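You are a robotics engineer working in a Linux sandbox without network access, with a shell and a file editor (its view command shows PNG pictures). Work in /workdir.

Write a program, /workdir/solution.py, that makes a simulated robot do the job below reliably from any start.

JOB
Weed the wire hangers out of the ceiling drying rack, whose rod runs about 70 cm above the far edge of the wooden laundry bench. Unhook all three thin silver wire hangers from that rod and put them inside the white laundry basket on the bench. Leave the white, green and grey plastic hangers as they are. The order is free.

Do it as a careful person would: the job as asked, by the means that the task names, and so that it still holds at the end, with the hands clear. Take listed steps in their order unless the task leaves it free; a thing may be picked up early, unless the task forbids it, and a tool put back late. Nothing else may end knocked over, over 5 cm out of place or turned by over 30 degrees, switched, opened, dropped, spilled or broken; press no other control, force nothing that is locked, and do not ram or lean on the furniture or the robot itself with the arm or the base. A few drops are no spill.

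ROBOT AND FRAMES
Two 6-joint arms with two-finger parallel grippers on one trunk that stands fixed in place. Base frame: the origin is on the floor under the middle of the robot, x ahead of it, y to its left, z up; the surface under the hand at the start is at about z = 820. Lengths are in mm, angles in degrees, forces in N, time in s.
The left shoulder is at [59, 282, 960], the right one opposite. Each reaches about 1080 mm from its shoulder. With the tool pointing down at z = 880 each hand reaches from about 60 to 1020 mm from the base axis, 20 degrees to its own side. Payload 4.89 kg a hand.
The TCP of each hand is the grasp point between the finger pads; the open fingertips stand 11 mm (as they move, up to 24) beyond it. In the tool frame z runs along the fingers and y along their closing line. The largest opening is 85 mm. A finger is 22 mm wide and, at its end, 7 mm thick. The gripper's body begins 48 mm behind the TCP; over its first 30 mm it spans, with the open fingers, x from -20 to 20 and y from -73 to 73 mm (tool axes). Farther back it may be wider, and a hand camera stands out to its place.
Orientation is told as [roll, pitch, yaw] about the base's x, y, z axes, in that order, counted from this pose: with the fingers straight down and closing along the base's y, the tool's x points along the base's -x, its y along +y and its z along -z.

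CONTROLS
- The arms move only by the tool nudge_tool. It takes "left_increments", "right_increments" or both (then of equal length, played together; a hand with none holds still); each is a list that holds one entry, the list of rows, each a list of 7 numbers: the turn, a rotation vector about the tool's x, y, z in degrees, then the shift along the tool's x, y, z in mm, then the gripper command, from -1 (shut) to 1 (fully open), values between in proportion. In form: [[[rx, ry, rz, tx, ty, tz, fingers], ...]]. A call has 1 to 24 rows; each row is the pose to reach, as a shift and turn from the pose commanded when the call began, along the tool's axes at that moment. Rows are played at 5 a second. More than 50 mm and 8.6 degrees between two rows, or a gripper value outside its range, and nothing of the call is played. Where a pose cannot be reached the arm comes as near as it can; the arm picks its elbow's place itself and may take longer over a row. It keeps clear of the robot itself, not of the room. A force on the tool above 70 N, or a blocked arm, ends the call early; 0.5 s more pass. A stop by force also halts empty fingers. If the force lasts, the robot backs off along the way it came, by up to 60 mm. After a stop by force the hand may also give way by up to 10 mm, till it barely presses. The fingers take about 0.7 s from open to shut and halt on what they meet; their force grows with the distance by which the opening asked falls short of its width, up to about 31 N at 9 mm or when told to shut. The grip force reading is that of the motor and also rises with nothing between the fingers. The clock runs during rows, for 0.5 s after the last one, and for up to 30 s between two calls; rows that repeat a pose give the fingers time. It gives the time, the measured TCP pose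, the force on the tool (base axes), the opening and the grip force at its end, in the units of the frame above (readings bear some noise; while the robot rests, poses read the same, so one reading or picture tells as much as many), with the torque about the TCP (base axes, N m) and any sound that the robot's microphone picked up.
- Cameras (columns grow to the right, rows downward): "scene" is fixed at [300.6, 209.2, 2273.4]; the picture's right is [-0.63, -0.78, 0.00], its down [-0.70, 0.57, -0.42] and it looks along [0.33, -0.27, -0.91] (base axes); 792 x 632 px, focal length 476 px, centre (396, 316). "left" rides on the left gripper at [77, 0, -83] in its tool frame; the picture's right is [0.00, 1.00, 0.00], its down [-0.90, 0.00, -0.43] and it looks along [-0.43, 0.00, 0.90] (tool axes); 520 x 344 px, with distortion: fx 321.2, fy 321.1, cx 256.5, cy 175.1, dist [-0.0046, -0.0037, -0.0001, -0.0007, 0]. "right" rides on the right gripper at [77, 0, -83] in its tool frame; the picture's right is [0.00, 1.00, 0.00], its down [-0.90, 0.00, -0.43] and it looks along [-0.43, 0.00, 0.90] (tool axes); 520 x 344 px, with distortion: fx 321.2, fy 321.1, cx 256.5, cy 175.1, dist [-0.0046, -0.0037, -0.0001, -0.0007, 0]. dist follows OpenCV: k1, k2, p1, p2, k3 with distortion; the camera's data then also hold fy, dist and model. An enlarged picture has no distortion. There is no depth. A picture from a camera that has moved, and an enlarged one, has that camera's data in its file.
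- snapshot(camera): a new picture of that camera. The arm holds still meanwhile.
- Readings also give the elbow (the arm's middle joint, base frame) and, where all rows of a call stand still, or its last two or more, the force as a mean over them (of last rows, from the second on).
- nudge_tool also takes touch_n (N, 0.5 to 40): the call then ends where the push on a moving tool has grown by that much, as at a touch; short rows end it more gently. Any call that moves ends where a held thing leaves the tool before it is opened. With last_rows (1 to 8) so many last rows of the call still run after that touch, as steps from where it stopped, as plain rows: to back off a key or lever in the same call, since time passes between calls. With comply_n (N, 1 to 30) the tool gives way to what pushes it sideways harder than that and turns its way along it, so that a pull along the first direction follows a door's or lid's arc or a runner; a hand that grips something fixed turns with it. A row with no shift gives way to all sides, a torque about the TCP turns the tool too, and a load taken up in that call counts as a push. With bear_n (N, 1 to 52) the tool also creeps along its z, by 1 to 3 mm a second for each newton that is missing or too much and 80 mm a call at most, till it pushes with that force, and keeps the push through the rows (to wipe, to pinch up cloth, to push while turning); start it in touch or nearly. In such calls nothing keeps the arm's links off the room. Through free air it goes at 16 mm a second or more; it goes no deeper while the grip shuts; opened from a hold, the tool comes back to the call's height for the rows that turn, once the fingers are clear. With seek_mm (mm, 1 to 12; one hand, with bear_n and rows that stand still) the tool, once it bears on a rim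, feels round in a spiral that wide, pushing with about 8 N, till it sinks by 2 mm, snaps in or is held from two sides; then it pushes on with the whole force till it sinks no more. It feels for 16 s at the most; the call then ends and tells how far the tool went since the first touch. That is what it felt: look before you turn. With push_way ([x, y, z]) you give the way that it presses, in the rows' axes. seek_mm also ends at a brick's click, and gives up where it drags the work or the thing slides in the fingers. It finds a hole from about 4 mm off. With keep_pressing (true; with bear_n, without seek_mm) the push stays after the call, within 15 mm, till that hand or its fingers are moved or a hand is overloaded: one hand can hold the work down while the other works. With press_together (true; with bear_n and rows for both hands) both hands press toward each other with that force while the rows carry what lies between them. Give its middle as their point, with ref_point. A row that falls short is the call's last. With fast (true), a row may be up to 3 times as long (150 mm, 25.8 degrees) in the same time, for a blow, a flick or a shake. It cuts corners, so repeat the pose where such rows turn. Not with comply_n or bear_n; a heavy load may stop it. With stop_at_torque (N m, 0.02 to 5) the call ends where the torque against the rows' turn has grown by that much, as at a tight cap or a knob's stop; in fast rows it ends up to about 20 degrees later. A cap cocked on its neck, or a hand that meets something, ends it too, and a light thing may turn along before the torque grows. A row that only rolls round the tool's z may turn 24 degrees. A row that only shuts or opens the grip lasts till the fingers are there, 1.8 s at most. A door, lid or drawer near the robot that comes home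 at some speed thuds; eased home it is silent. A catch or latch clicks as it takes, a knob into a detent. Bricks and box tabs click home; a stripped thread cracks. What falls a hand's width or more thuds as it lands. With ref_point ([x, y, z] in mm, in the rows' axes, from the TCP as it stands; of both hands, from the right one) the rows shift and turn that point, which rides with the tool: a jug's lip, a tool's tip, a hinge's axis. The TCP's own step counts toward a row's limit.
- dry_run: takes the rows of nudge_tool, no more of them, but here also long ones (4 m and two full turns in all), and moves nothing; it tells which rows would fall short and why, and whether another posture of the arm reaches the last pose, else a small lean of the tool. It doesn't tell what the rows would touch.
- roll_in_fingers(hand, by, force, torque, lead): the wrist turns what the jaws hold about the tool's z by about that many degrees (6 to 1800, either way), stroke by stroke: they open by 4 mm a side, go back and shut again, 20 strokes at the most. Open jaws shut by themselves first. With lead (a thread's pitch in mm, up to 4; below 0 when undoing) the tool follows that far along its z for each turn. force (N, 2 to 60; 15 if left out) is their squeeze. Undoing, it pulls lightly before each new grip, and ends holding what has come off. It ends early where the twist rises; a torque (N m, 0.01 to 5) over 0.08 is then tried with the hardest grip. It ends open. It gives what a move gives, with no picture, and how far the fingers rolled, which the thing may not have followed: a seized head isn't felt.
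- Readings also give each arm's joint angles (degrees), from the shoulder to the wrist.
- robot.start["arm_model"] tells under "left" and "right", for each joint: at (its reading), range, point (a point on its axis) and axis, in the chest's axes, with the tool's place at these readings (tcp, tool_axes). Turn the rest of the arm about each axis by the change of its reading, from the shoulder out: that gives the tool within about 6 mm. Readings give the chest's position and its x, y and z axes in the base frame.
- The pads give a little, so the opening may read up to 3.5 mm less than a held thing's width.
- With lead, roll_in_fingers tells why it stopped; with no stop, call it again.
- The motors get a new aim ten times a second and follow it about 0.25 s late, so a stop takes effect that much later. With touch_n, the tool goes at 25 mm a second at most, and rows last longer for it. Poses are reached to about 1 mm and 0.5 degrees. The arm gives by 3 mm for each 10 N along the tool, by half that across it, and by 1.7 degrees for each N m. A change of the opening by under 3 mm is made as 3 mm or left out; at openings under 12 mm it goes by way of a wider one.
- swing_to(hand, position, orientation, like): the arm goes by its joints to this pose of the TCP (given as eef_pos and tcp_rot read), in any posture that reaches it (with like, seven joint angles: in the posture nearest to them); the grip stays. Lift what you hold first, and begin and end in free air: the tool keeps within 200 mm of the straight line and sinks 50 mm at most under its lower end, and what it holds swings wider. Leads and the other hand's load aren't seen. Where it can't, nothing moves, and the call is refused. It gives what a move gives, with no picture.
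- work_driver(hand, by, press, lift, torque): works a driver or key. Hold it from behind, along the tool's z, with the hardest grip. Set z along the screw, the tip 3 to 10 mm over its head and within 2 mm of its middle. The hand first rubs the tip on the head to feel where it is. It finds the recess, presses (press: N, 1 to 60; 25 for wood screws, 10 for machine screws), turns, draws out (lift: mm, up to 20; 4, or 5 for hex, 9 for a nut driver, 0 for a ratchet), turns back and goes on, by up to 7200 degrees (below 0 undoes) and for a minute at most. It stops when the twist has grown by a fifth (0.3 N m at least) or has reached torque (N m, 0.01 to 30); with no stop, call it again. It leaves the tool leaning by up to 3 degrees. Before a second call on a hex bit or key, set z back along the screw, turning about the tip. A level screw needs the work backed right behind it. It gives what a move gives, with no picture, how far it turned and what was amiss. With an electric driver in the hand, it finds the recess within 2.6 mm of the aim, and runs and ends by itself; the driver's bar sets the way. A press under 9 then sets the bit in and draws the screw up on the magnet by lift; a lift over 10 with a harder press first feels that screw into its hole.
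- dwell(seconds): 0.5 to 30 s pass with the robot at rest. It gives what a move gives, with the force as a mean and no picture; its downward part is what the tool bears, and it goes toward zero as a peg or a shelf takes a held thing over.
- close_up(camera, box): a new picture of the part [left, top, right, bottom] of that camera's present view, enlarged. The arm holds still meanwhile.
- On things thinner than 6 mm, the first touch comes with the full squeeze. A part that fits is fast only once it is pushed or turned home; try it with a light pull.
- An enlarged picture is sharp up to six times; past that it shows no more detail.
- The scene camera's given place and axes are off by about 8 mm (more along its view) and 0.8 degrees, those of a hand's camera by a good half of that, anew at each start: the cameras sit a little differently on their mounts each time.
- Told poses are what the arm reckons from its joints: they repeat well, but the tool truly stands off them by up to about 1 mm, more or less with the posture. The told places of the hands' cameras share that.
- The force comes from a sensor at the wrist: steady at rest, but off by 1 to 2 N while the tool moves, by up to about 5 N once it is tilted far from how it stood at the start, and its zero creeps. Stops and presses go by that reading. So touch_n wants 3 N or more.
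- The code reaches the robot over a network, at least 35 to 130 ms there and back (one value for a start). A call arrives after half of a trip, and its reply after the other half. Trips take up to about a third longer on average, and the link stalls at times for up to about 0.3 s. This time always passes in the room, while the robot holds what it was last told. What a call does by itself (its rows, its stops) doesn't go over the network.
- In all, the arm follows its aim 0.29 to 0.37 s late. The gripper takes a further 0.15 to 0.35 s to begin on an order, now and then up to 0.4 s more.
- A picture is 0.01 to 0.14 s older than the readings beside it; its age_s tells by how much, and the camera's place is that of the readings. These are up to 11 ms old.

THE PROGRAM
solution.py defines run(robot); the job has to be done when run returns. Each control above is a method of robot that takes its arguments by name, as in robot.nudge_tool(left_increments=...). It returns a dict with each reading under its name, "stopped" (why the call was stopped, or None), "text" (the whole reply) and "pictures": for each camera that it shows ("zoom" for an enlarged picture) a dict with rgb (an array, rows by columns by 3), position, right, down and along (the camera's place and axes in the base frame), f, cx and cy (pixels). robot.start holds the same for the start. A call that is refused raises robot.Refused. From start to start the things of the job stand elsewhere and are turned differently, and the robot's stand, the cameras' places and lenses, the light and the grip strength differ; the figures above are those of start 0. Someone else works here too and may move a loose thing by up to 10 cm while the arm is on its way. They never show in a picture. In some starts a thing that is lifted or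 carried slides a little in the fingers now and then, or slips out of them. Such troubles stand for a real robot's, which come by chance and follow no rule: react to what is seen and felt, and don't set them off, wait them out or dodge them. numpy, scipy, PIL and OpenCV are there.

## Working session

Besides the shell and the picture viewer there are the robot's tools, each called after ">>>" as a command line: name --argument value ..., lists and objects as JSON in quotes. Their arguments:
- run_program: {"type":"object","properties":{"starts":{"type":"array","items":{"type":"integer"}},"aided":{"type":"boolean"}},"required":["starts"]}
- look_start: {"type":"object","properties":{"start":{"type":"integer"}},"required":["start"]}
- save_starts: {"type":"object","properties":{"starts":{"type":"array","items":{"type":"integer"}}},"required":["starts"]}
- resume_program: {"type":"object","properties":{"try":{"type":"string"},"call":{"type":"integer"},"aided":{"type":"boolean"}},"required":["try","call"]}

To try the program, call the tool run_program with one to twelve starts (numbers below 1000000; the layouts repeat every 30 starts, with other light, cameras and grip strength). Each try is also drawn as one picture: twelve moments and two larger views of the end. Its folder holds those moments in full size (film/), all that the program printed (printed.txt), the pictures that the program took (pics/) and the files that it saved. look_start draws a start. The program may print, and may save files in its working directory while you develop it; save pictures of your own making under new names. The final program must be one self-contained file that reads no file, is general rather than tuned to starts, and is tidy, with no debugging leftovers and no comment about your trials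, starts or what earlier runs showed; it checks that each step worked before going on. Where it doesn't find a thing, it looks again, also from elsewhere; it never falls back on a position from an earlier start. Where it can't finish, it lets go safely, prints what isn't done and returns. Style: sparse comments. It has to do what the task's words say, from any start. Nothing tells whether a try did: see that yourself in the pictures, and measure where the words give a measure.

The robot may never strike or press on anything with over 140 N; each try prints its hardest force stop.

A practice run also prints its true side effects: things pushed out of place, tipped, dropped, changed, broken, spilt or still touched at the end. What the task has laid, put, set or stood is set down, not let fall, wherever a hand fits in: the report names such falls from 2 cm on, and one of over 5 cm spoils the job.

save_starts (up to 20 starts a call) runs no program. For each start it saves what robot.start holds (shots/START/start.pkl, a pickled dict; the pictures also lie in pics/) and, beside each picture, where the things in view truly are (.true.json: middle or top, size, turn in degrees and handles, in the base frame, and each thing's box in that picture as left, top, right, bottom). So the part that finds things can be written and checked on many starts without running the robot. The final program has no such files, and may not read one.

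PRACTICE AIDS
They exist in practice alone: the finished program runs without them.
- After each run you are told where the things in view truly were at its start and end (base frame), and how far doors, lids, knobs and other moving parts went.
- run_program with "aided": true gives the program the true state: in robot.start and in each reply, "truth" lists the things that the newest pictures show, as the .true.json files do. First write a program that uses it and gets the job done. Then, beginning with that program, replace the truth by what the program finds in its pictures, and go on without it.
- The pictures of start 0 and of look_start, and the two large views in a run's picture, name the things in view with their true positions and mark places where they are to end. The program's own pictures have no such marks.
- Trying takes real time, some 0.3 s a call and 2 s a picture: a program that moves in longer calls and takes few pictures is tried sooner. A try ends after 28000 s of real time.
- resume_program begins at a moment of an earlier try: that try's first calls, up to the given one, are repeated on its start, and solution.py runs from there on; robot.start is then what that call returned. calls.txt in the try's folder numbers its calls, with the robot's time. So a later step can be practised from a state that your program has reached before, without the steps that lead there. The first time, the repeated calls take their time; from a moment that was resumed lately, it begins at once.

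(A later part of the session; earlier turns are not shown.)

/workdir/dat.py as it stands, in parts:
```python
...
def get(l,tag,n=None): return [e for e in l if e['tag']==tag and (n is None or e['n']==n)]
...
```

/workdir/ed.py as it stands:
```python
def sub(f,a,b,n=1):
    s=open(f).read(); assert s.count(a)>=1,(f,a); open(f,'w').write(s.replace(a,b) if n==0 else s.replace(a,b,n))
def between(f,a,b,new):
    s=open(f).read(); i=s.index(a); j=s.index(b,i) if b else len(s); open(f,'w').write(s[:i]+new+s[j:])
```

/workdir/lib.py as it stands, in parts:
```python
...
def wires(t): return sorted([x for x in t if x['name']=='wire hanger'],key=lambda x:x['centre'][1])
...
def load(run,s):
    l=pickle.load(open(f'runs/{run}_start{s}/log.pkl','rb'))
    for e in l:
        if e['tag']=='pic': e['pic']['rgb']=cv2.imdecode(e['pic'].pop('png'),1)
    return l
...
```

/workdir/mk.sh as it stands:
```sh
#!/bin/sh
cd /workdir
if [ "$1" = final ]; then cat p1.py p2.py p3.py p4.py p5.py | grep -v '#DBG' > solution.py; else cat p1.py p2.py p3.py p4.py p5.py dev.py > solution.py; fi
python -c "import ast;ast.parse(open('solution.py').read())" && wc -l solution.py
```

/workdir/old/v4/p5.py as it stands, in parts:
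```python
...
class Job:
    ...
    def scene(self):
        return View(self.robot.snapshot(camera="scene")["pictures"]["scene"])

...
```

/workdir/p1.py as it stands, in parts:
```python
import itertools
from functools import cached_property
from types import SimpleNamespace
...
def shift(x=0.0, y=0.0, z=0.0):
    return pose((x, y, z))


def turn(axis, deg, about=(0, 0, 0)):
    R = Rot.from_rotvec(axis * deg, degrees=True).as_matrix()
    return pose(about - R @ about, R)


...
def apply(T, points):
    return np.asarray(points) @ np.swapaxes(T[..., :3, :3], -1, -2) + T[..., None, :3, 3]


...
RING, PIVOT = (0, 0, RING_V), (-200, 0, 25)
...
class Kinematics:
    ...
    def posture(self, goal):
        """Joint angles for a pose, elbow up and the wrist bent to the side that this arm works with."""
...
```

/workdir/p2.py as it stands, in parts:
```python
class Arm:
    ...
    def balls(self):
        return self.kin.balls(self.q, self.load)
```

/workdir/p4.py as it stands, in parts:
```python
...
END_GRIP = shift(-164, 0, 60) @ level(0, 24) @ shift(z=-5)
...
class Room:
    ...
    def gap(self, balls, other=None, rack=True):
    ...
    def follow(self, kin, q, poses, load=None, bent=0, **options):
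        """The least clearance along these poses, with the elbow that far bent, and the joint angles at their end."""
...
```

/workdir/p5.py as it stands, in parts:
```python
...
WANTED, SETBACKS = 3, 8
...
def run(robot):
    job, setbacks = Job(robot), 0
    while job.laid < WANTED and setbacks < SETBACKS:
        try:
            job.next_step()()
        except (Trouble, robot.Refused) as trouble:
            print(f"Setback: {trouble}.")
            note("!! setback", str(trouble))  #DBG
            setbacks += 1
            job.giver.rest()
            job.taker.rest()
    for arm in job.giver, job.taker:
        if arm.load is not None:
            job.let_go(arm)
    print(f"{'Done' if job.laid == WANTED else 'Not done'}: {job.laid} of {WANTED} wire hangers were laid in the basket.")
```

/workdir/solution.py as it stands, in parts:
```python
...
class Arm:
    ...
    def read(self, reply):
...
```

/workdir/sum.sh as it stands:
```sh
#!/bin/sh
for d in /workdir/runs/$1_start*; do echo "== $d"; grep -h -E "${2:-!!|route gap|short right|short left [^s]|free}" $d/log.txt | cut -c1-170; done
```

>>> run_program --starts '[120,121,122,123,124,125,126,127,128,129,130,131]'

```text
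start 120: the program ran to its end; ended at 375 s after 153 calls; force stops 0; side effects: none; picture: runs/030_start120/film.png
truly, at the start (base frame, mm): wire hanger middle [940.0, -297.0, 1409.0], turned 4.0 degrees; laundry basket middle [530.0, -51.0, 955.0], turned -12.0 degrees; wire hanger middle [940.0, -210.0, 1409.0], turned 163.0 degrees; wire hanger middle [940.0, -141.0, 1409.0], turned -17.0 degrees; plastic hanger middle [940.0, 289.0, 1410.0], turned -175.0 degrees
truly, at the end (base frame, mm): wire hanger middle [514.0, -76.0, 826.0], turned 177.0 degrees; laundry basket middle [530.0, -52.0, 955.0], turned -13.0 degrees; wire hanger middle [539.0, -70.0, 830.0], turned -17.0 degrees; wire hanger middle [540.0, -65.0, 834.0], turned 158.0 degrees; plastic hanger middle [940.0, 21.0, 1405.0], turned 167.0 degrees; plastic hanger middle [940.0, 43.0, 1410.0], turned -12.0 degrees; plastic hanger middle [940.0, 0.0, 1410.0], turned -15.0 degrees; plastic hanger middle [940.0, -21.0, 1410.0], turned -16.0 degrees; plastic hanger middle [940.0, 102.0, 1410.0], turned -1.0 degrees
truly, parts that move: right rack extension slides from -190 (shut) to 120 (open) mm: 0 at the start, 0 to 0 on the way, 0 at the end; peg jaw turns from 0 (shut) to 16 (open) degrees: -0 at the start, -0 to -0 on the way, -0 at the end; peg jaw turns from 0 (shut) to 16 (open) degrees: -0 at the start, -0 to -0 on the way, -0 at the end; peg jaw turns from 0 (shut) to 16 (open) degrees: -0 at the start, -0 to -0 on the way, -0 at the end; peg jaw turns from 0 (shut) to 16 (open) degrees: -0 at the start, -0 to -0 on the way, -0 at the end; peg jaw turns from 0 (shut) to 16 (open) degrees: -0 at the start, -0 to -0 on the way, -0 at the end; drying rack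 slides from 0 (shut) to 850 (open) mm: -0 at the start, -0 to -0 on the way, -0 at the end
Done: 3 of 3 wire hangers were laid in the basket.

start 121: the program ran to its end; ended at 351 s after 149 calls; force stops 0; side effects: none; picture: runs/030_start121/film.png
truly, at the start (base frame, mm): wire hanger middle [940.0, -397.0, 1409.0], turned 4.0 degrees; laundry basket middle [357.0, -420.0, 955.0], turned 89.0 degrees; wire hanger middle [940.0, -311.0, 1409.0], turned 163.0 degrees; wire hanger middle [940.0, -241.0, 1409.0], turned -17.0 degrees; plastic hanger middle [592.0, 415.0, 823.0], turned -90.0 degrees; plastic hanger middle [940.0, 289.0, 1410.0], turned 3.0 degrees; sponge middle [300.0, 300.0, 836.0]
truly, at the end (base frame, mm): wire hanger middle [332.0, -406.0, 826.0], turned 90.0 degrees; laundry basket middle [357.0, -418.0, 955.0], turned 89.0 degrees; wire hanger middle [335.0, -400.0, 830.0], turned -95.0 degrees; wire hanger middle [339.0, -401.0, 834.0], turned 89.0 degrees
truly, parts that move: right rack extension slides from -190 (shut) to 120 (open) mm: 0 at the start, 0 to 0 on the way, 0 at the end; sock clip turns from 0 (shut) to 30 (open) degrees: -0 at the start, -0 to -0 on the way, -0 at the end; peg jaw turns from 0 (shut) to 16 (open) degrees: -0 at the start, -0 to -0 on the way, -0 at the end; peg jaw turns from 0 (shut) to 16 (open) degrees: -0 at the start, -0 to -0 on the way, -0 at the end; peg jaw turns from 0 (shut) to 16 (open) degrees: -0 at the start, -0 to -0 on the way, -0 at the end; peg jaw turns from 0 (shut) to 16 (open) degrees: -0 at the start, -0 to -0 on the way, -0 at the end; peg jaw turns from 0 (shut) to 16 (open) degrees: -0 at the start, -0 to -0 on the way, -0 at the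 end; drying rack slides from 0 (shut) to 850 (open) mm: -0 at the start, -0 to -0 on the way, -0 at the end
Done: 3 of 3 wire hangers were laid in the basket.

start 122: the program ran to its end; ended at 327 s after 148 calls; force stops 0; side effects: none; picture: runs/030_start122/film.png
truly, at the start (base frame, mm): wire hanger middle [940.0, -297.0, 1409.0], turned 4.0 degrees; laundry basket middle [357.0, -157.0, 955.0], turned 90.0 degrees; wire hanger middle [940.0, -210.0, 1409.0], turned 163.0 degrees; wire hanger middle [940.0, -141.0, 1409.0], turned -17.0 degrees; peg jaw middle [615.0, -406.0, 825.0], turned to -0.0 degrees (shut 0.0, open 16.0); plastic hanger middle [940.0, 289.0, 1410.0], turned -175.0 degrees
truly, at the end (base frame, mm): wire hanger middle [376.0, -168.0, 826.0], turned -83.0 degrees; laundry basket middle [357.0, -157.0, 955.0], turned 90.0 degrees; wire hanger middle [379.0, -156.0, 830.0], turned 94.0 degrees; wire hanger middle [367.0, -166.0, 834.0], turned -84.0 degrees
truly, parts that move: peg jaw turns from 0 (shut) to 16 (open) degrees: -0 at the start, -0 to -0 on the way, -0 at the end; right rack extension slides from -190 (shut) to 120 (open) mm: 0 at the start, 0 to 0 on the way, 0 at the end; peg jaw turns from 0 (shut) to 16 (open) degrees: -0 at the start, -0 to -0 on the way, -0 at the end; peg jaw turns from 0 (shut) to 16 (open) degrees: -0 at the start, -0 to -0 on the way, -0 at the end; peg jaw turns from 0 (shut) to 16 (open) degrees: -0 at the start, -0 to -0 on the way, -0 at the end; peg jaw turns from 0 (shut) to 16 (open) degrees: -0 at the start, -0 to -0 on the way, -0 at the end; peg jaw turns from 0 (shut) to 16 (open) degrees: -0 at the start, -0 to -0 on the way, -0 at the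 end; peg jaw turns from 0 (shut) to 16 (open) degrees: -0 at the start, -0 to -0 on the way, -0 at the end
Done: 3 of 3 wire hangers were laid in the basket.

start 123: the program ran to its end; ended at 349 s after 162 calls; force stops 0; side effects: none; picture: runs/030_start123/film.png
truly, at the start (base frame, mm): wire hanger middle [940.0, -297.0, 1409.0], turned 4.0 degrees; laundry basket middle [380.0, -149.0, 955.0], turned -90.0 degrees; wire hanger middle [940.0, -210.0, 1409.0], turned 163.0 degrees; wire hanger middle [940.0, -141.0, 1409.0], turned -17.0 degrees; plastic hanger middle [940.0, 289.0, 1410.0], turned -175.0 degrees; clothes peg middle [692.0, -350.0, 825.0], turned -70.0 degrees
truly, at the end (base frame, mm): wire hanger middle [404.0, -134.0, 826.0], turned -90.0 degrees; laundry basket middle [380.0, -138.0, 955.0], turned -90.0 degrees; wire hanger middle [401.0, -134.0, 830.0], turned 87.0 degrees; wire hanger middle [391.0, -131.0, 834.0], turned -101.0 degrees
truly, parts that move: right rack extension slides from -190 (shut) to 120 (open) mm: 0 at the start, 0 to 0 on the way, 0 at the end; peg jaw turns from 0 (shut) to 16 (open) degrees: -0 at the start, -0 to -0 on the way, -0 at the end; peg jaw turns from 0 (shut) to 16 (open) degrees: -0 at the start, -0 to -0 on the way, -0 at the end; peg jaw turns from 0 (shut) to 16 (open) degrees: -0 at the start, -0 to -0 on the way, -0 at the end; peg jaw turns from 0 (shut) to 16 (open) degrees: -0 at the start, -0 to -0 on the way, -0 at the end; peg jaw turns from 0 (shut) to 16 (open) degrees: -0 at the start, -0 to -0 on the way, -0 at the end; peg jaw turns from 0 (shut) to 16 (open) degrees: -0 at the start, -0 to -0 on the way, -0 at the end; drying rack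 slides from 0 (shut) to 850 (open) mm: -0 at the start, -0 to -0 on the way, -0 at the end
Done: 3 of 3 wire hangers were laid in the basket.

start 124: the program ran to its end; ended at 356 s after 155 calls; force stops 0; side effects: none; picture: runs/030_start124/film.png
truly, at the start (base frame, mm): wire hanger middle [940.0, -197.0, 1409.0], turned 4.0 degrees; laundry basket middle [358.0, -160.0, 955.0], turned -90.0 degrees; wire hanger middle [940.0, -110.0, 1409.0], turned 163.0 degrees; wire hanger middle [940.0, -41.0, 1409.0], turned -17.0 degrees; peg jaw middle [615.0, -322.0, 825.0], turned to -0.0 degrees (shut 0.0, open 16.0); clothes peg middle [609.0, -328.0, 825.0], turned -15.0 degrees; clothes peg middle [692.0, -281.0, 825.0], turned -70.0 degrees; peg jaw middle [700.0, -283.0, 825.0], turned to -0.0 degrees (shut 0.0, open 16.0)
truly, at the end (base frame, mm): wire hanger middle [337.0, -167.0, 826.0], turned 88.0 degrees; laundry basket middle [358.0, -160.0, 955.0], turned -90.0 degrees; wire hanger middle [376.0, -149.0, 830.0], turned 95.0 degrees; wire hanger middle [367.0, -160.0, 834.0], turned -87.0 degrees
truly, parts that move: peg jaw turns from 0 (shut) to 16 (open) degrees: -0 at the start, -0 to -0 on the way, -0 at the end; peg jaw turns from 0 (shut) to 16 (open) degrees: -0 at the start, -0 to -0 on the way, -0 at the end; right rack extension slides from -190 (shut) to 120 (open) mm: 0 at the start, 0 to 0 on the way, 0 at the end; peg jaw turns from 0 (shut) to 16 (open) degrees: -0 at the start, -0 to -0 on the way, -0 at the end; peg jaw turns from 0 (shut) to 16 (open) degrees: -0 at the start, -0 to -0 on the way, -0 at the end; peg jaw turns from 0 (shut) to 16 (open) degrees: -0 at the start, -0 to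 -0 on the way, -0 at the end; peg jaw turns from 0 (shut) to 16 (open) degrees: -0 at the start, -0 to -0 on the way, -0 at the end; peg jaw turns from 0 (shut) to 16 (open) degrees: -0 at the start, -0 to -0 on the way, -0 at the end
Done: 3 of 3 wire hangers were laid in the basket.

start 125: the program ran to its end; ended at 348 s after 150 calls; force stops 0; side effects: none; picture: runs/030_start125/film.png
truly, at the start (base frame, mm): wire hanger middle [940.0, -297.0, 1409.0], turned 4.0 degrees; laundry basket middle [356.0, -250.0, 955.0], turned -90.0 degrees; wire hanger middle [940.0, -211.0, 1409.0], turned 163.0 degrees; wire hanger middle [940.0, -141.0, 1409.0], turned -17.0 degrees; plastic hanger middle [940.0, 289.0, 1410.0], turned -176.0 degrees
truly, at the end (base frame, mm): wire hanger middle [328.0, -249.0, 826.0], turned 88.0 degrees; laundry basket middle [356.0, -250.0, 955.0], turned -90.0 degrees; wire hanger middle [333.0, -259.0, 830.0], turned -93.0 degrees; wire hanger middle [345.0, -255.0, 834.0], turned 88.0 degrees
truly, parts that move: right rack extension slides from -190 (shut) to 120 (open) mm: 0 at the start, 0 to 0 on the way, 0 at the end; peg jaw turns from 0 (shut) to 16 (open) degrees: -0 at the start, -0 to -0 on the way, -0 at the end; peg jaw turns from 0 (shut) to 16 (open) degrees: -0 at the start, -0 to -0 on the way, -0 at the end; peg jaw turns from 0 (shut) to 16 (open) degrees: -0 at the start, -0 to -0 on the way, -0 at the end; peg jaw turns from 0 (shut) to 16 (open) degrees: -0 at the start, -0 to -0 on the way, -0 at the end; peg jaw turns from 0 (shut) to 16 (open) degrees: -0 at the start, -0 to -0 on the way, -0 at the end; peg jaw turns from 0 (shut) to 16 (open) degrees: -0 at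 the start, -0 to -0 on the way, -0 at the end; peg jaw turns from 0 (shut) to 16 (open) degrees: -0 at the start, -0 to -0 on the way, -0 at the end
Done: 3 of 3 wire hangers were laid in the basket.

start 126: the program ran to its end; ended at 315 s after 141 calls; force stops 0; side effects: none; picture: runs/030_start126/film.png
truly, at the start (base frame, mm): wire hanger middle [940.0, -297.0, 1409.0], turned 4.0 degrees; laundry basket middle [380.0, -164.0, 955.0], turned -90.0 degrees; wire hanger middle [940.0, -210.0, 1409.0], turned 163.0 degrees; wire hanger middle [940.0, -141.0, 1409.0], turned -17.0 degrees; plastic hanger middle [940.0, 289.0, 1410.0], turned -175.0 degrees
truly, at the end (base frame, mm): wire hanger middle [402.0, -170.0, 826.0], turned -86.0 degrees; laundry basket middle [380.0, -164.0, 955.0], turned -90.0 degrees; wire hanger middle [398.0, -164.0, 830.0], turned 91.0 degrees; wire hanger middle [390.0, -164.0, 834.0], turned -90.0 degrees
truly, parts that move: right rack extension slides from -190 (shut) to 120 (open) mm: 0 at the start, 0 to 0 on the way, 0 at the end; sock clip turns from 0 (shut) to 30 (open) degrees: -0 at the start, -0 to -0 on the way, -0 at the end; sock clip turns from 0 (shut) to 30 (open) degrees: -0 at the start, -0 to -0 on the way, -0 at the end; sock clip turns from 0 (shut) to 30 (open) degrees: -0 at the start, -0 to -0 on the way, -0 at the end; peg jaw turns from 0 (shut) to 16 (open) degrees: -0 at the start, -0 to -0 on the way, -0 at the end; peg jaw turns from 0 (shut) to 16 (open) degrees: -0 at the start, -0 to -0 on the way, -0 at the end; peg jaw turns from 0 (shut) to 16 (open) degrees: -0 at the start, -0 to -0 on the way, -0 at the end; peg jaw turns from 0 (shut) to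 16 (open) degrees: -0 at the start, -0 to -0 on the way, -0 at the end
Done: 3 of 3 wire hangers were laid in the basket.

start 127: the program ran to its end; ended at 333 s after 149 calls; force stops 0; side effects: none; picture: runs/030_start127/film.png
truly, at the start (base frame, mm): wire hanger middle [940.0, -397.0, 1409.0], turned 4.0 degrees; laundry basket middle [352.0, -135.0, 955.0], turned 83.0 degrees; wire hanger middle [940.0, -310.0, 1409.0], turned 163.0 degrees; wire hanger middle [940.0, -241.0, 1409.0], turned -17.0 degrees; plastic hanger middle [592.0, 415.0, 823.0], turned -90.0 degrees; plastic hanger middle [940.0, 289.0, 1410.0], turned 3.0 degrees; sponge middle [300.0, 300.0, 836.0]
truly, at the end (base frame, mm): wire hanger middle [379.0, -137.0, 826.0], turned -96.0 degrees; laundry basket middle [356.0, -135.0, 955.0], turned 84.0 degrees; wire hanger middle [380.0, -140.0, 830.0], turned 84.0 degrees; wire hanger middle [368.0, -134.0, 834.0], turned -97.0 degrees
truly, parts that move: right rack extension slides from -190 (shut) to 120 (open) mm: 0 at the start, 0 to 0 on the way, 0 at the end; peg jaw turns from 0 (shut) to 16 (open) degrees: -0 at the start, -0 to -0 on the way, -0 at the end; peg jaw turns from 0 (shut) to 16 (open) degrees: -0 at the start, -0 to -0 on the way, -0 at the end; peg jaw turns from 0 (shut) to 16 (open) degrees: -0 at the start, -0 to -0 on the way, -0 at the end; peg jaw turns from 0 (shut) to 16 (open) degrees: -0 at the start, -0 to -0 on the way, -0 at the end; peg jaw turns from 0 (shut) to 16 (open) degrees: -0 at the start, -0 to -0 on the way, -0 at the end; peg jaw turns from 0 (shut) to 16 (open) degrees: -0 at the start, -0 to -0 on the way, -0 at the end; drying rack slides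 from 0 (shut) to 850 (open) mm: -0 at the start, -0 to -0 on the way, -0 at the end
Done: 3 of 3 wire hangers were laid in the basket.

start 128: the program ran to its end; ended at 352 s after 150 calls; force stops 0; side effects: none; picture: runs/030_start128/film.png
truly, at the start (base frame, mm): wire hanger middle [940.0, -297.0, 1409.0], turned 4.0 degrees; laundry basket middle [380.0, -213.0, 955.0], turned -90.0 degrees; wire hanger middle [940.0, -210.0, 1409.0], turned 163.0 degrees; wire hanger middle [940.0, -141.0, 1409.0], turned -17.0 degrees; plastic hanger middle [940.0, 289.0, 1410.0], turned -175.0 degrees
truly, at the end (base frame, mm): wire hanger middle [352.0, -211.0, 826.0], turned 89.0 degrees; laundry basket middle [380.0, -213.0, 955.0], turned -90.0 degrees; wire hanger middle [355.0, -227.0, 830.0], turned -92.0 degrees; wire hanger middle [370.0, -212.0, 834.0], turned 90.0 degrees
truly, parts that move: right rack extension slides from -190 (shut) to 120 (open) mm: 0 at the start, 0 to 0 on the way, 0 at the end; sock clip turns from 0 (shut) to 30 (open) degrees: -0 at the start, -0 to -0 on the way, -0 at the end; peg jaw turns from 0 (shut) to 16 (open) degrees: -0 at the start, -0 to -0 on the way, -0 at the end; peg jaw turns from 0 (shut) to 16 (open) degrees: -0 at the start, -0 to -0 on the way, -0 at the end; peg jaw turns from 0 (shut) to 16 (open) degrees: -0 at the start, -0 to -0 on the way, -0 at the end; peg jaw turns from 0 (shut) to 16 (open) degrees: -0 at the start, -0 to -0 on the way, -0 at the end; peg jaw turns from 0 (shut) to 16 (open) degrees: -0 at the start, -0 to -0 on the way, -0 at the end; peg jaw turns from 0 (shut) to 16 (open) degrees: -0 at the start, -0 to -0 on the way, -0 at the end
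Done: 3 of 3 wire hangers were laid in the basket.

start 129: the program ran to its end; ended at 319 s after 142 calls; force stops 0; side effects: none; picture: runs/030_start129/film.png
truly, at the start (base frame, mm): wire hanger middle [940.0, -197.0, 1409.0], turned 4.0 degrees; laundry basket middle [380.0, -89.0, 955.0], turned -90.0 degrees; wire hanger middle [940.0, -110.0, 1409.0], turned 163.0 degrees; wire hanger middle [940.0, -41.0, 1409.0], turned -17.0 degrees
truly, at the end (base frame, mm): wire hanger middle [400.0, -96.0, 826.0], turned -85.0 degrees; laundry basket middle [380.0, -89.0, 955.0], turned -90.0 degrees; wire hanger middle [399.0, -91.0, 830.0], turned 94.0 degrees; wire hanger middle [390.0, -96.0, 834.0], turned -85.0 degrees
truly, parts that move: right rack extension slides from -190 (shut) to 120 (open) mm: 0 at the start, 0 to 0 on the way, 0 at the end; sock clip turns from 0 (shut) to 30 (open) degrees: -0 at the start, -0 to -0 on the way, -0 at the end; sock clip turns from 0 (shut) to 30 (open) degrees: -0 at the start, -0 to -0 on the way, -0 at the end; sock clip turns from 0 (shut) to 30 (open) degrees: -0 at the start, -0 to -0 on the way, -0 at the end; peg jaw turns from 0 (shut) to 16 (open) degrees: -0 at the start, -0 to -0 on the way, -0 at the end; peg jaw turns from 0 (shut) to 16 (open) degrees: -0 at the start, -0 to -0 on the way, -0 at the end; peg jaw turns from 0 (shut) to 16 (open) degrees: -0 at the start, -0 to -0 on the way, -0 at the end; peg jaw turns from 0 (shut) to 16 (open) degrees: -0 at the start, -0 to -0 on the way, -0 at the end
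Done: 3 of 3 wire hangers were laid in the basket.

start 130: the program ran to its end; ended at 382 s after 161 calls; force stops 0; side effects: none; picture: runs/030_start130/film.png
truly, at the start (base frame, mm): wire hanger middle [940.0, -297.0, 1409.0], turned 4.0 degrees; laundry basket middle [344.0, -250.0, 955.0], turned -90.0 degrees; wire hanger middle [940.0, -210.0, 1409.0], turned 163.0 degrees; wire hanger middle [940.0, -141.0, 1409.0], turned -17.0 degrees; plastic hanger middle [940.0, 289.0, 1410.0], turned -175.0 degrees
truly, at the end (base frame, mm): wire hanger middle [316.0, -235.0, 826.0], turned 98.0 degrees; laundry basket middle [344.0, -247.0, 955.0], turned -90.0 degrees; wire hanger middle [325.0, -248.0, 830.0], turned -90.0 degrees; wire hanger middle [334.0, -244.0, 834.0], turned 90.0 degrees
truly, parts that move: right rack extension slides from -190 (shut) to 120 (open) mm: 0 at the start, 0 to 0 on the way, 0 at the end; sock clip turns from 0 (shut) to 30 (open) degrees: -0 at the start, -0 to -0 on the way, -0 at the end; peg jaw turns from 0 (shut) to 16 (open) degrees: -0 at the start, -0 to -0 on the way, -0 at the end; peg jaw turns from 0 (shut) to 16 (open) degrees: -0 at the start, -0 to -0 on the way, -0 at the end; peg jaw turns from 0 (shut) to 16 (open) degrees: -0 at the start, -0 to -0 on the way, -0 at the end; peg jaw turns from 0 (shut) to 16 (open) degrees: -0 at the start, -0 to -0 on the way, -0 at the end; peg jaw turns from 0 (shut) to 16 (open) degrees: -0 at the start, -0 to -0 on the way, -0 at the end; peg jaw turns from 0 (shut) to 16 (open) degrees: -0 at the start, -0 to -0 on the way, -0 at the end
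Done: 3 of 3 wire hangers were laid in the basket.

start 131: the program ran to its end; ended at 348 s after 155 calls; force stops 0; side effects: none; picture: runs/030_start131/film.png
truly, at the start (base frame, mm): wire hanger middle [940.0, -397.0, 1409.0], turned 4.0 degrees; laundry basket middle [407.0, -162.0, 955.0], turned 74.0 degrees; wire hanger middle [940.0, -310.0, 1409.0], turned 163.0 degrees; wire hanger middle [940.0, -241.0, 1409.0], turned -17.0 degrees; plastic hanger middle [592.0, 415.0, 823.0], turned -90.0 degrees; plastic hanger middle [940.0, 289.0, 1410.0], turned 3.0 degrees; sponge middle [300.0, 300.0, 836.0]
truly, at the end (base frame, mm): wire hanger middle [429.0, -168.0, 826.0], turned -107.0 degrees; laundry basket middle [407.0, -162.0, 955.0], turned 74.0 degrees; wire hanger middle [426.0, -165.0, 830.0], turned 73.0 degrees; wire hanger middle [417.0, -163.0, 834.0], turned -107.0 degrees
truly, parts that move: right rack extension slides from -190 (shut) to 120 (open) mm: 0 at the start, 0 to 0 on the way, 0 at the end; sock clip turns from 0 (shut) to 30 (open) degrees: -0 at the start, -0 to -0 on the way, -0 at the end; drying rack slides from 0 (shut) to 850 (open) mm: -0 at the start, -0 to -0 on the way, -0 at the end
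Done: 3 of 3 wire hangers were laid in the basket.
```

```bash
cd /workdir && ./sum.sh 030 '!!|short right|short left [^s]|flat|free' | cut -c1-110
```

```text
== /workdir/runs/030_start120
 52  133.8 flat 29 52.4 []
 56  139.8 free 0.61 [516.    9.3 823.8 178.3   0.  -90. ]
 99  243.9 flat 30 53.2 []
103  249.7 free 0.53 [518.    7.7 823.8 177.5   0.  -90. ]
149  368.6 flat 29 52.4 []
153  374.4 free 0.5 [519.7   6.9 823.8 177.4  -0.  -90. ]
== /workdir/runs/030_start121
 50  125.2 flat 79 53.1 []
 54  131.2 free 0.69 [ 409.  -403.2  822.5   89.5    0.   -90. ]
 97  231.9 flat 79 53.1 []
101  238.3 free 0.51 [ 411.5 -410.1  828.1   89.1   -0.   -90. ]
145  345.0 flat 82 53.1 []
149  351.1 free 0.57 [ 414.2 -408.8  827.1   87.9    0.   -90. ]
== /workdir/runs/030_start122
 49  117.0 flat 28 53.2 []
 53  123.1 free 0.56 [ 287.8 -174.   823.9  -84.     0.   -90. ]
 96  215.7 flat 29 53.2 []
100  221.9 free 0.41 [ 287.1 -176.5  825.1  -83.8   -0.   -90. ]
144  320.5 flat 29 53.2 []
148  326.8 free 0.5 [ 282.4 -173.6  825.7  -82.9    0.   -90. ]
== /workdir/runs/030_start123
 56  126.7 flat 32 53.2 []
 60  132.6 free 0.54 [ 318.7 -140.8  824.1  -89.4    0.   -90. ]
102  224.3 flat 27 53.2 []
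106  230.2 free 0.5 [ 317.4 -137.9  826.   -89.6   -0.   -90. ]
158  342.6 flat 29 50.0 []
162  349.0 free 0.42 [ 319.1 -127.7  824.8  -90.7    0.   -90. ]
== /workdir/runs/030_start124
 52  129.5 flat 27 53.1 []
 56  135.6 free 0.64 [ 417.2 -174.7  822.1   87.5    0.   -90. ]
103  243.0 flat 28 53.1 []
107  249.3 free 0.49 [ 291.3 -148.9  825.4  -91.7    0.   -90. ]
151  349.6 flat 29 53.1 []
155  355.7 free 0.4 [ 291.6 -158.4  825.2  -85.5    0.   -90. ]
== /workdir/runs/030_start125
 50  120.9 flat 27 53.2 []
 54  126.9 free 0.62 [ 415.  -253.   823.5   89.9    0.   -90. ]
 97  230.7 flat 27 53.2 []
101  236.6 free 0.55 [ 422.9 -267.1  824.9   84.     0.   -90. ]
146  342.4 flat 30 53.2 []
150  348.4 free 0.49 [ 413.5 -259.4  824.5   87.1    0.   -90. ]
== /workdir/runs/030_start126
 48  114.1 flat 26 53.2 []
 52  120.0 free 0.5 [ 317.1 -176.8  823.6  -86.3    0.   -90. ]
 92  210.4 flat 27 53.2 []
 96  216.3 free 0.42 [ 316.9 -173.9  825.9  -87.2    0.   -90. ]
137  309.1 flat 28 53.2 []
141  315.1 free 0.42 [ 311.3 -169.7  827.   -86.6    0.   -90. ]
== /workdir/runs/030_start127
 22   59.7 !! ['the right upper arm leant on something, up to 10 N']
 49  119.8 flat 31 53.3 []
 53  126.0 free 0.51 [ 294.6 -126.9  822.9  -96.     0.   -90. ]
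 96  220.7 flat 31 53.3 []
100  226.9 free 0.53 [ 293.7 -129.7  823.1  -95.4   -0.   -90. ]
145  327.0 flat 29 53.3 []
149  333.2 free 0.48 [ 291.  -128.4  823.3  -95.9    0.   -90. ]
== /workdir/runs/030_start128
 50  122.9 flat 28 53.1 []
 54  129.1 free 0.63 [ 444.6 -212.4  821.6   90.9    0.   -90. ]
 97  231.4 flat 26 53.1 []
101  237.2 free 0.54 [ 438.6 -216.   822.9   89.    -0.   -90. ]
146  345.8 flat 31 53.1 []
150  351.8 free 0.45 [ 455.4 -214.6  825.8   90.2    0.   -90. ]
== /workdir/runs/030_start129
 48  114.7 flat 26 53.2 []
 52  120.8 free 0.47 [ 317.2 -105.1  822.9  -84.9    0.   -90. ]
 92  211.5 flat 26 53.2 []
 96  217.5 free 0.39 [ 317.4 -104.1  822.4  -85.9    0.   -90. ]
138  312.4 flat 28 53.2 []
142  318.6 free 0.56 [ 314.3 -102.4  827.7  -85.2    0.   -90. ]
== /workdir/runs/030_start130
 52  131.7 flat 30 52.8 []
 56  138.1 free 0.53 [ 401.6 -219.7  824.2   98.6    0.   -90. ]
107  257.3 flat 31 53.2 []
111  263.7 free 0.5 [ 412.7 -248.4  823.6   87.9    0.   -90. ]
157  375.5 flat 29 53.2 []
161  381.7 free 0.52 [ 412.2 -244.   824.4   90.1    0.   -90. ]
== /workdir/runs/030_start131
 54  127.2 flat 27 53.2 []
 58  133.7 free 0.47 [ 346.1 -143.1  824.5 -106.4    0.   -90. ]
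104  233.3 flat 27 53.2 []
108  239.6 free 0.42 [ 345.5 -142.7  822.4 -107.     0.   -90. ]
151  341.6 flat 29 53.2 []
155  347.9 free 0.5 [ 341.8 -139.3  825.7 -106.6    0.   -90. ]
```

```bash
cd /workdir && grep -h swivel runs/030_start*/log.txt | cut -c1-50 | tr '\n' ';'; ls runs/030_start127/film
```

```text
 14   28.2 swivel 99.91774318227485 0; 63  150.9 swivel 107.61374752804426 0;110  261.1 swivel 110.41866390996353 0; 14   27.1 swivel 14.212565411846043 -14; 62  145.5 swivel 59.29639618412568 0;109  252.4 swivel 33.201679856758105 0; 14   28.4 swivel 20.17797512046721 -7; 60  133.8 swivel 64.91640854342235 0;107  232.4 swivel 24.70266867859145 0; 14   27.9 swivel 36.426829474355884 0; 67  143.1 swivel 91.47497641735217 0;113  240.8 swivel 49.63627698762636 0; 14   29.1 swivel 31.266509106387886 0; 64  150.4 swivel 67.83287471115356 0;114  260.0 swivel 25.21023109886285 7; 14   26.5 swivel 15.421872261572872 0; 62  142.1 swivel 60.04325241101151 0;109  250.3 swivel 27.35423548642015 0; 14   28.0 swivel 37.24992463206242 0; 59  130.1 swivel 90.97269536849748 0;103  226.6 swivel 47.85338791827158 0; 14   28.4 swivel -5.100844892648865 -21; 60  136.7 swivel 43.814053363102985 0;107  237.6 swivel 15.304077256045872 0; 14   28.4 swivel 37.65496821899801 0; 62  144.9 swivel 89.80277338625058 0;109  252.0 swivel 50.887029774736874 0; 14   27.9 swivel 51.84550052928442 0; 59  130.9 swivel 87.57667663282302 0;103  227.6 swivel 24.955904478553123 0; 14   28.6 swivel 13.631525951525703 -14; 64  152.7 swivel 50.04619220554258 0;119  278.6 swivel 17.334056657963487 0; 14   28.9 swivel 15.378068220230531 -14; 65  144.1 swivel 64.76146363430651 0;115  251.8 swivel 37.34387939696306 0;00_0s.png
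01_21s.png
02_52s.png
03_77s.png
04_94s.png
05_113s.png
06_135s.png
07_165s.png
08_197s.png
09_248s.png
10_293s.png
11_333s.png
```

View /workdir/runs/030_start127/film.png

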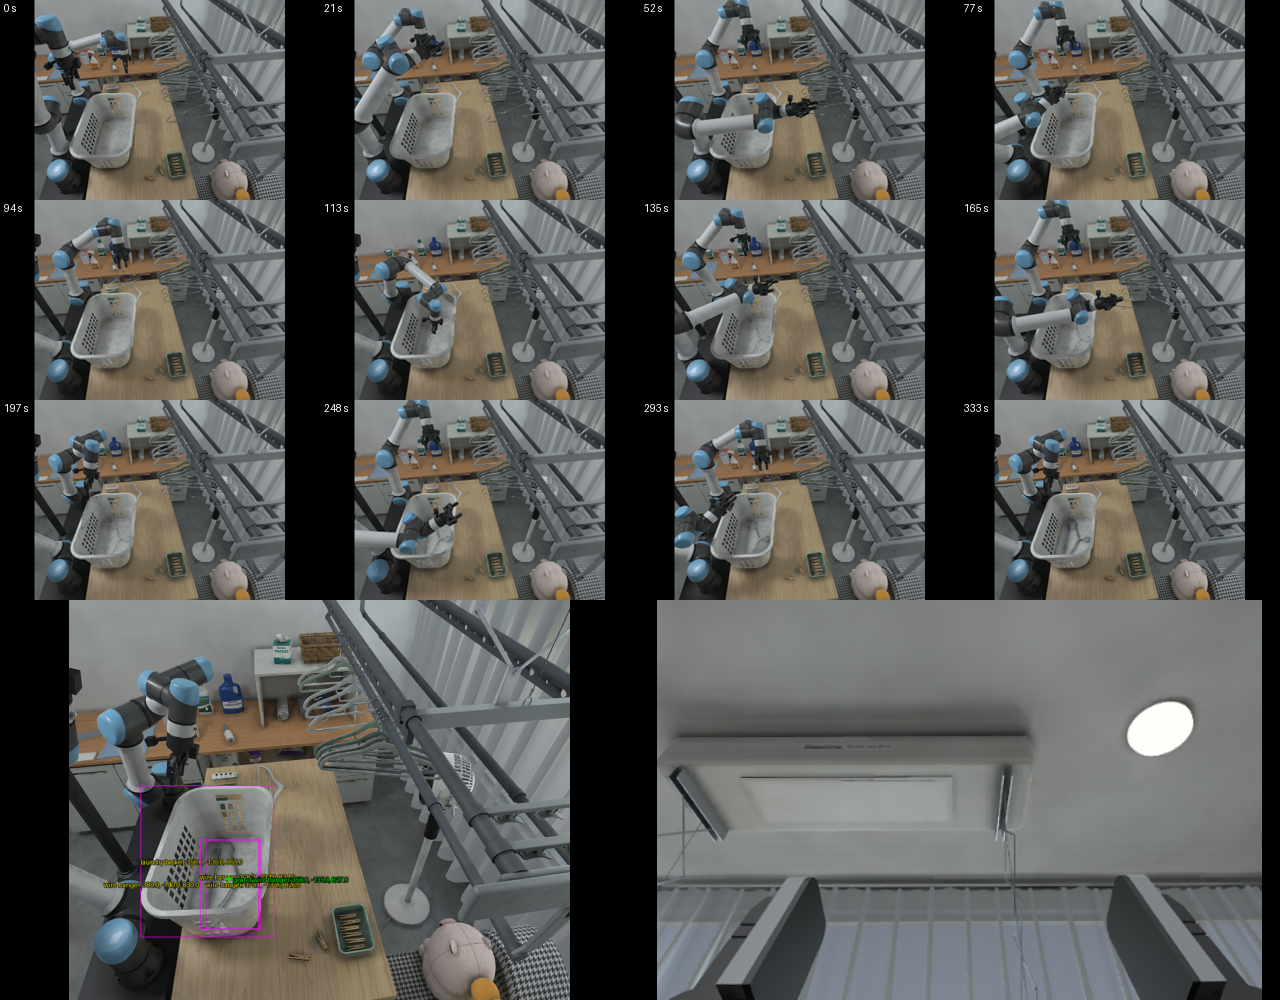

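```bash
cd /workdir && cat dat.py | head -20; cat > u13.py <<'E'
from lib import *
def unh(H,hook,dip):
    aside = 47 if hook > 0 else 56
    path = [(0,0,0),(24, 46,0), (40, 45,0), (aside, 28,.3), (aside, -42,1)]
    return [H @ shift(hook * u, 0, v) @ turn(Y,dip*k,RING) @ END_GRIP for u, v,k in path]
for s in range(30):
    st=pickle.load(open(f'shots/{s}/start.pkl','rb'))
    import json,glob
    t=sum([(lambda j:j if isinstance(j,list) else j.get('things',j))(json.load(open(f))) for f in glob.glob(f'shots/{s}/**/*scene.true.json',recursive=True)],[])
    b=[x for x in t if 'laundry' in x['name']][0];R=Room();R.basket=shift(*b['centre'][:2])@turn(Z,b['yaw'])
    kin=Kinematics(st,'right');out=[]
    for w in wires(t)[::2]:
        H=shift(940,w['centre'][1],1326)@turn(Z,(w['yaw']+90)%180-90)
        for dip in (0,14):
            row=[]
            for a in (0,-14,-21) if w is wires(t)[0] else (0,7):
                T=H@turn(Z,a);q=kin.posture(T@END_GRIP)
                row.append(round(max(-99,R.follow(kin,q,unh(T,1,dip),rack=False)[0])) if q is not None else None)
            out.append(row)
    print(s,out)
E
python u13.py
```

```text
import pickle,glob,numpy as np
from mont import mont
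np.set_printoptions(precision=1,suppress=True,linewidth=170,legacy='1.25')
def log(s,run='013'): return pickle.load(open(f'runs/{run}_start{s}/log.pkl','rb'))
def get(l,tag,n=None): return [e for e in l if e['tag']==tag and (n is None or e['n']==n)]
S=(0,1,5,7,11,12,13,18,8,22)
0 [[118, 104, 115], [144, 139, 144], [124, 137], [115, 136]]
1 [[-3, 14, 18], [-2, 15, 19], [34, 36], [35, 37]]
2 [[16, 28, 28], [17, 29, 29], [29, 35], [26, 35]]
3 [[38, 50, 50], [39, 51, 51], [49, 56], [45, 56]]
4 [[32, 37, 33], [33, 37, 33], [7, 24], [-99, 16]]
5 [[15, 27, 28], [16, 28, 28], [28, 34], [25, 34]]
6 [[38, 50, 50], [40, 51, 51], [49, 56], [45, 56]]
7 [[-30, -13, -8], [-30, -12, -6], [10, 10], [11, 12]]
8 [[38, 50, 50], [39, 51, 51], [49, 56], [45, 56]]
9 [[52, 57, 53], [54, 57, 52], [23, 42], [-99, 34]]
10 [[4, 15, 17], [5, 17, 17], [18, 24], [15, 23]]
11 [[0, 17, 21], [0, 18, 23], [40, 40], [40, 41]]
12 [[128, 109, 108], [130, 125, 114], [57, 87], [-99, 72]]
13 [[38, 49, 50], [39, 51, 51], [49, 56], [45, 56]]
14 [[18, 34, 38], [19, 35, 40], [53, 55], [54, 56]]
15 [[2, 13, 14], [3, 14, 15], [16, 21], [12, 21]]
16 [[18, 34, 38], [19, 35, 39], [53, 55], [53, 56]]
17 [[74, 78, 74], [75, 79, 73], [42, 63], [-99, 53]]
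18 [[24, 29, 27], [25, 30, 26], [2, 19], [-99, 12]]
19 [[1, 13, 15], [2, 14, 16], [16, 22], [13, 22]]
20 [[18, 34, 38], [19, 35, 40], [53, 55], [53, 56]]
21 [[38, 49, 50], [39, 51, 51], [49, 56], [45, 56]]
22 [[38, 50, 50], [39, 51, 51], [49, 56], [45, 56]]
23 [[29, 37, 36], [30, 38, 37], [26, 36], [14, 34]]
24 [[-3, 8, 10], [-2, 10, 11], [12, 17], [9, 17]]
25 [[53, 57, 53], [54, 57, 52], [23, 43], [-99, 34]]
26 [[18, 34, 38], [19, 35, 39], [53, 55], [53, 56]]
27 [[53, 57, 53], [54, 57, 52], [23, 43], [-99, 34]]
28 [[53, 57, 53], [54, 57, 52], [23, 42], [-99, 33]]
29 [[53, 57, 53], [54, 57, 52], [23, 43], [-99, 34]]
```

```bash
cd /workdir && cat > u14.py <<'E'
from lib import *
import json,glob
s=7
st=pickle.load(open(f'shots/{s}/start.pkl','rb'))
t=sum([(lambda j:j if isinstance(j,list) else j.get('things',j))(json.load(open(f))) for f in glob.glob(f'shots/{s}/**/*scene.true.json',recursive=True)],[])
for x in t:
    if x['centre'][0]>700 and 'hanger' not in x['name']: print(x['name'],x['centre'],x.get('size'))
b=[x for x in t if 'laundry' in x['name']][0];R=Room();R.basket=shift(*b['centre'][:2])@turn(Z,b['yaw'])
kin=Kinematics(st,'right');w=wires(t)[0]
H=shift(940,w['centre'][1],1326)@turn(Z,4)
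for a in (0,-14,-21,-28):
  for dip in (0,7,14):
    row=[]
    for u,v in ((0,0),(24,46),(40,45),(47,28),(47,-42)):
        T=H@turn(Z,a)@shift(u,0,v)@turn(Y,dip,RING)@END_GRIP;q=kin.posture(T)
        row.append((round(R.gap(kin.balls(q),rack=False)),round(q[3])) if q is not None else None)
    T=H@turn(Z,a)@shift(40,0,45)@turn(Y,dip,RING)@END_GRIP
    print(a,dip,row,apply(T,[(77,0,-95)]).round())
l=load('030',127)
from PIL import Image
ps=[e for e in l if e['tag']=='pic' and e['cam']=='right'][1:7]
Image.fromarray(np.vstack([np.hstack([e['pic']['rgb'] for e in ps[k:k+3]]) for k in (0,3)])).save('o.png')
E
python u14.py
```

```text
0 0 [(-19, 86), (-25, 75), (-29, 72), (-30, 74), (-30, 84)] [[ 694. -414. 1461.]]
0 7 [(-18, 79), (-26, 67), (-30, 65), (-30, 67), (-28, 78)] [[ 687. -415. 1496.]]
0 14 [(-22, 70), (-32, 57), (-36, 54), (-36, 56), (-29, 70)] [[ 684. -415. 1532.]]
-14 0 [(3, 83), (-6, 73), (-11, 70), (-13, 72), (-13, 82)] [[ 697. -354. 1461.]]
-14 7 [(6, 77), (-5, 65), (-11, 62), (-12, 64), (-9, 76)] [[ 690. -353. 1496.]]
-14 14 [(4, 68), (-10, 54), (-16, 51), (-16, 53), (-9, 68)] [[ 687. -352. 1532.]]
-21 0 [(9, 80), (0, 70), (-6, 67), (-8, 69), (-8, 79)] [[ 704. -325. 1461.]]
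-21 7 [(13, 73), (1, 61), (-5, 59), (-7, 61), (-3, 73)] [[ 697. -323. 1496.]]
-21 14 [(11, 63), (-5, 49), (-11, 46), (-11, 49), (-3, 64)] [[ 694. -322. 1532.]]
-28 0 [(12, 76), (2, 65), (-5, 63), (-7, 65), (-6, 75)] [[ 715. -297. 1461.]]
-28 7 [(16, 68), (2, 56), (-5, 53), (-6, 56), (-2, 68)] [[ 708. -294. 1496.]]
-28 14 [(13, 57), (-5, 42), (-13, 39), (-12, 42), (-3, 59)] [[ 705. -293. 1532.]]
```

View /workdir/o.png

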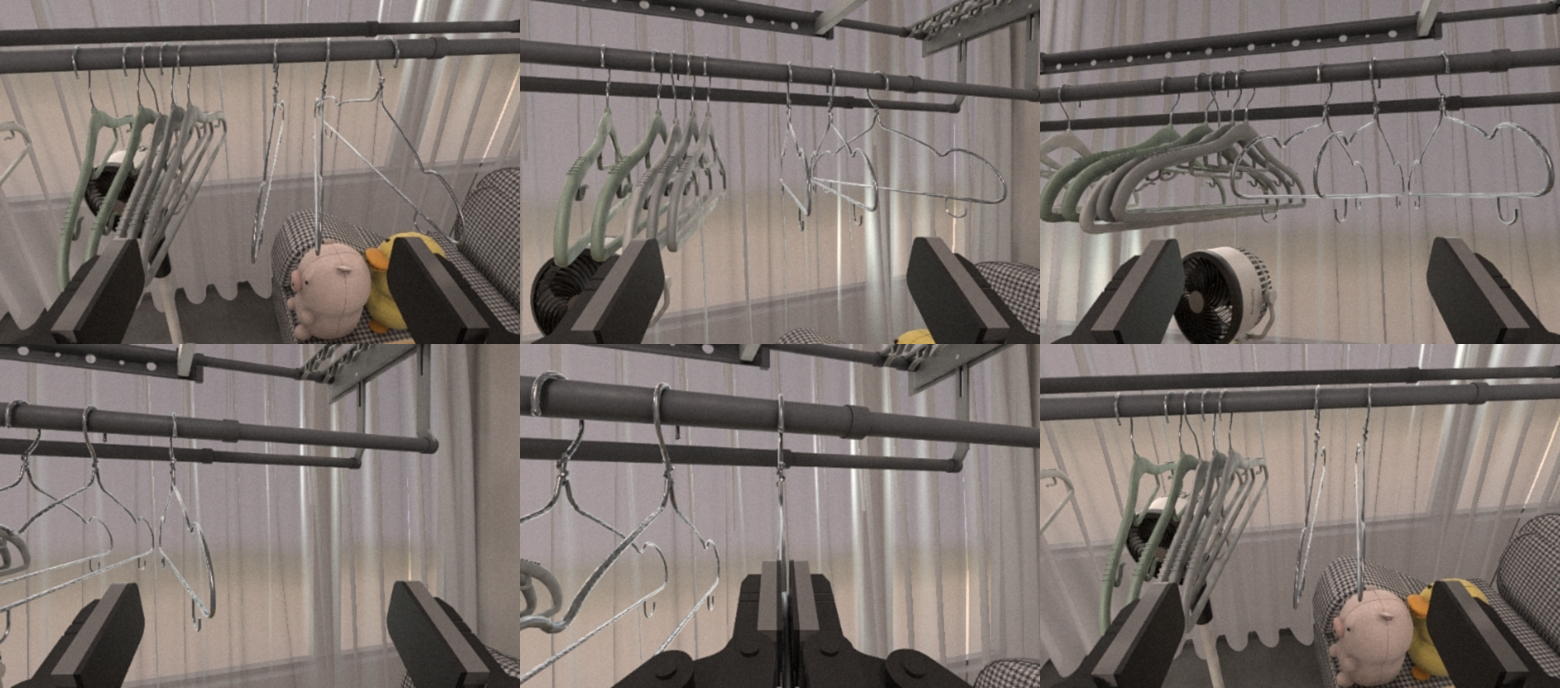

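```bash
cd /workdir && cp p?.py old/v5/ && python - <<'E'
from ed import *
between('p5.py',"""    print(f"{'Done' if""",None,'''    if job.laid < WANTED:
        print(f"Not done: {WANTED - job.laid} of the {WANTED} wire hangers could not be laid in the basket.")
    else:
        print(f"Done: all {WANTED} wire hangers lie in the basket.")
''')
sub('p1.py','import itertools\n','"""Moves the wire hangers from the drying rack into the laundry basket. Poses are 4x4 matrices; mm and degrees."""\nimport itertools\n')
E
./mk.sh final; python -m pyflakes solution.py 2>&1 | head; python -m flake8 --version 2>&1 | head -1; awk 'length>120{print FILENAME": "FNR": "length": "$0}' solution.py; grep -n '#' solution.py; python - <<'E'
import ast,re
src=open('/workdir/solution.py').read();t=ast.parse(src)
for f in ast.walk(t):
    if isinstance(f,ast.FunctionDef):
        st={n.id for n in ast.walk(f) if isinstance(n,ast.Name) and isinstance(n.ctx,ast.Store)}|{a.arg for a in f.args.args}
        ld={n.id for n in ast.walk(f) if isinstance(n,ast.Name) and isinstance(n.ctx,ast.Load)}
        if st-ld-{'_'}: print(f.name,st-ld-{'_'})
names=[n.name for n in ast.walk(t) if isinstance(n,(ast.FunctionDef,ast.ClassDef))]+[n.id for a in t.body if isinstance(a,ast.Assign) for n in ast.walk(a) if isinstance(n,ast.Name) and isinstance(n.ctx,ast.Store)]+[n.attr for n in ast.walk(t) if isinstance(n,ast.Attribute) and isinstance(n.ctx,ast.Store)]
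print([n for n in set(names) if len(re.findall(r'\b'+n+r'\b',src))<2])
at_l={n.attr for n in ast.walk(t) if isinstance(n,ast.Attribute) and isinstance(n.ctx,ast.Load)}
print({n.attr for n in ast.walk(t) if isinstance(n,ast.Attribute) and isinstance(n.ctx,ast.Store)}-at_l)
E
```

```text
953 solution.py
python3.13: No module named pyflakes
python3.13: No module named flake8
solution.py: 299: 128:             maps = cv2.initUndistortRectifyMap(lens, np.array(picture["dist"], float), None, lens, rgb.shape[1::-1], cv2.CV_32F)
solution.py: 675: 122:         for place in itertools.product((380, 430, 480), (10, 80, 150, 220), (1215, 1260), (30, 45, 60, 75), (12, 22, 32)):
24:# ---------------------------------------------------------------- geometry
116:# A hanger's frame: origin in the middle of its bar, x along the bar, z toward the hook.
139:# ---------------------------------------------------------------- arms
264:# ---------------------------------------------------------------- seeing
477:# ---------------------------------------------------------------- planning
692:# ---------------------------------------------------------------- the job
put_away {'H'}
[]
{'rgb'}
```

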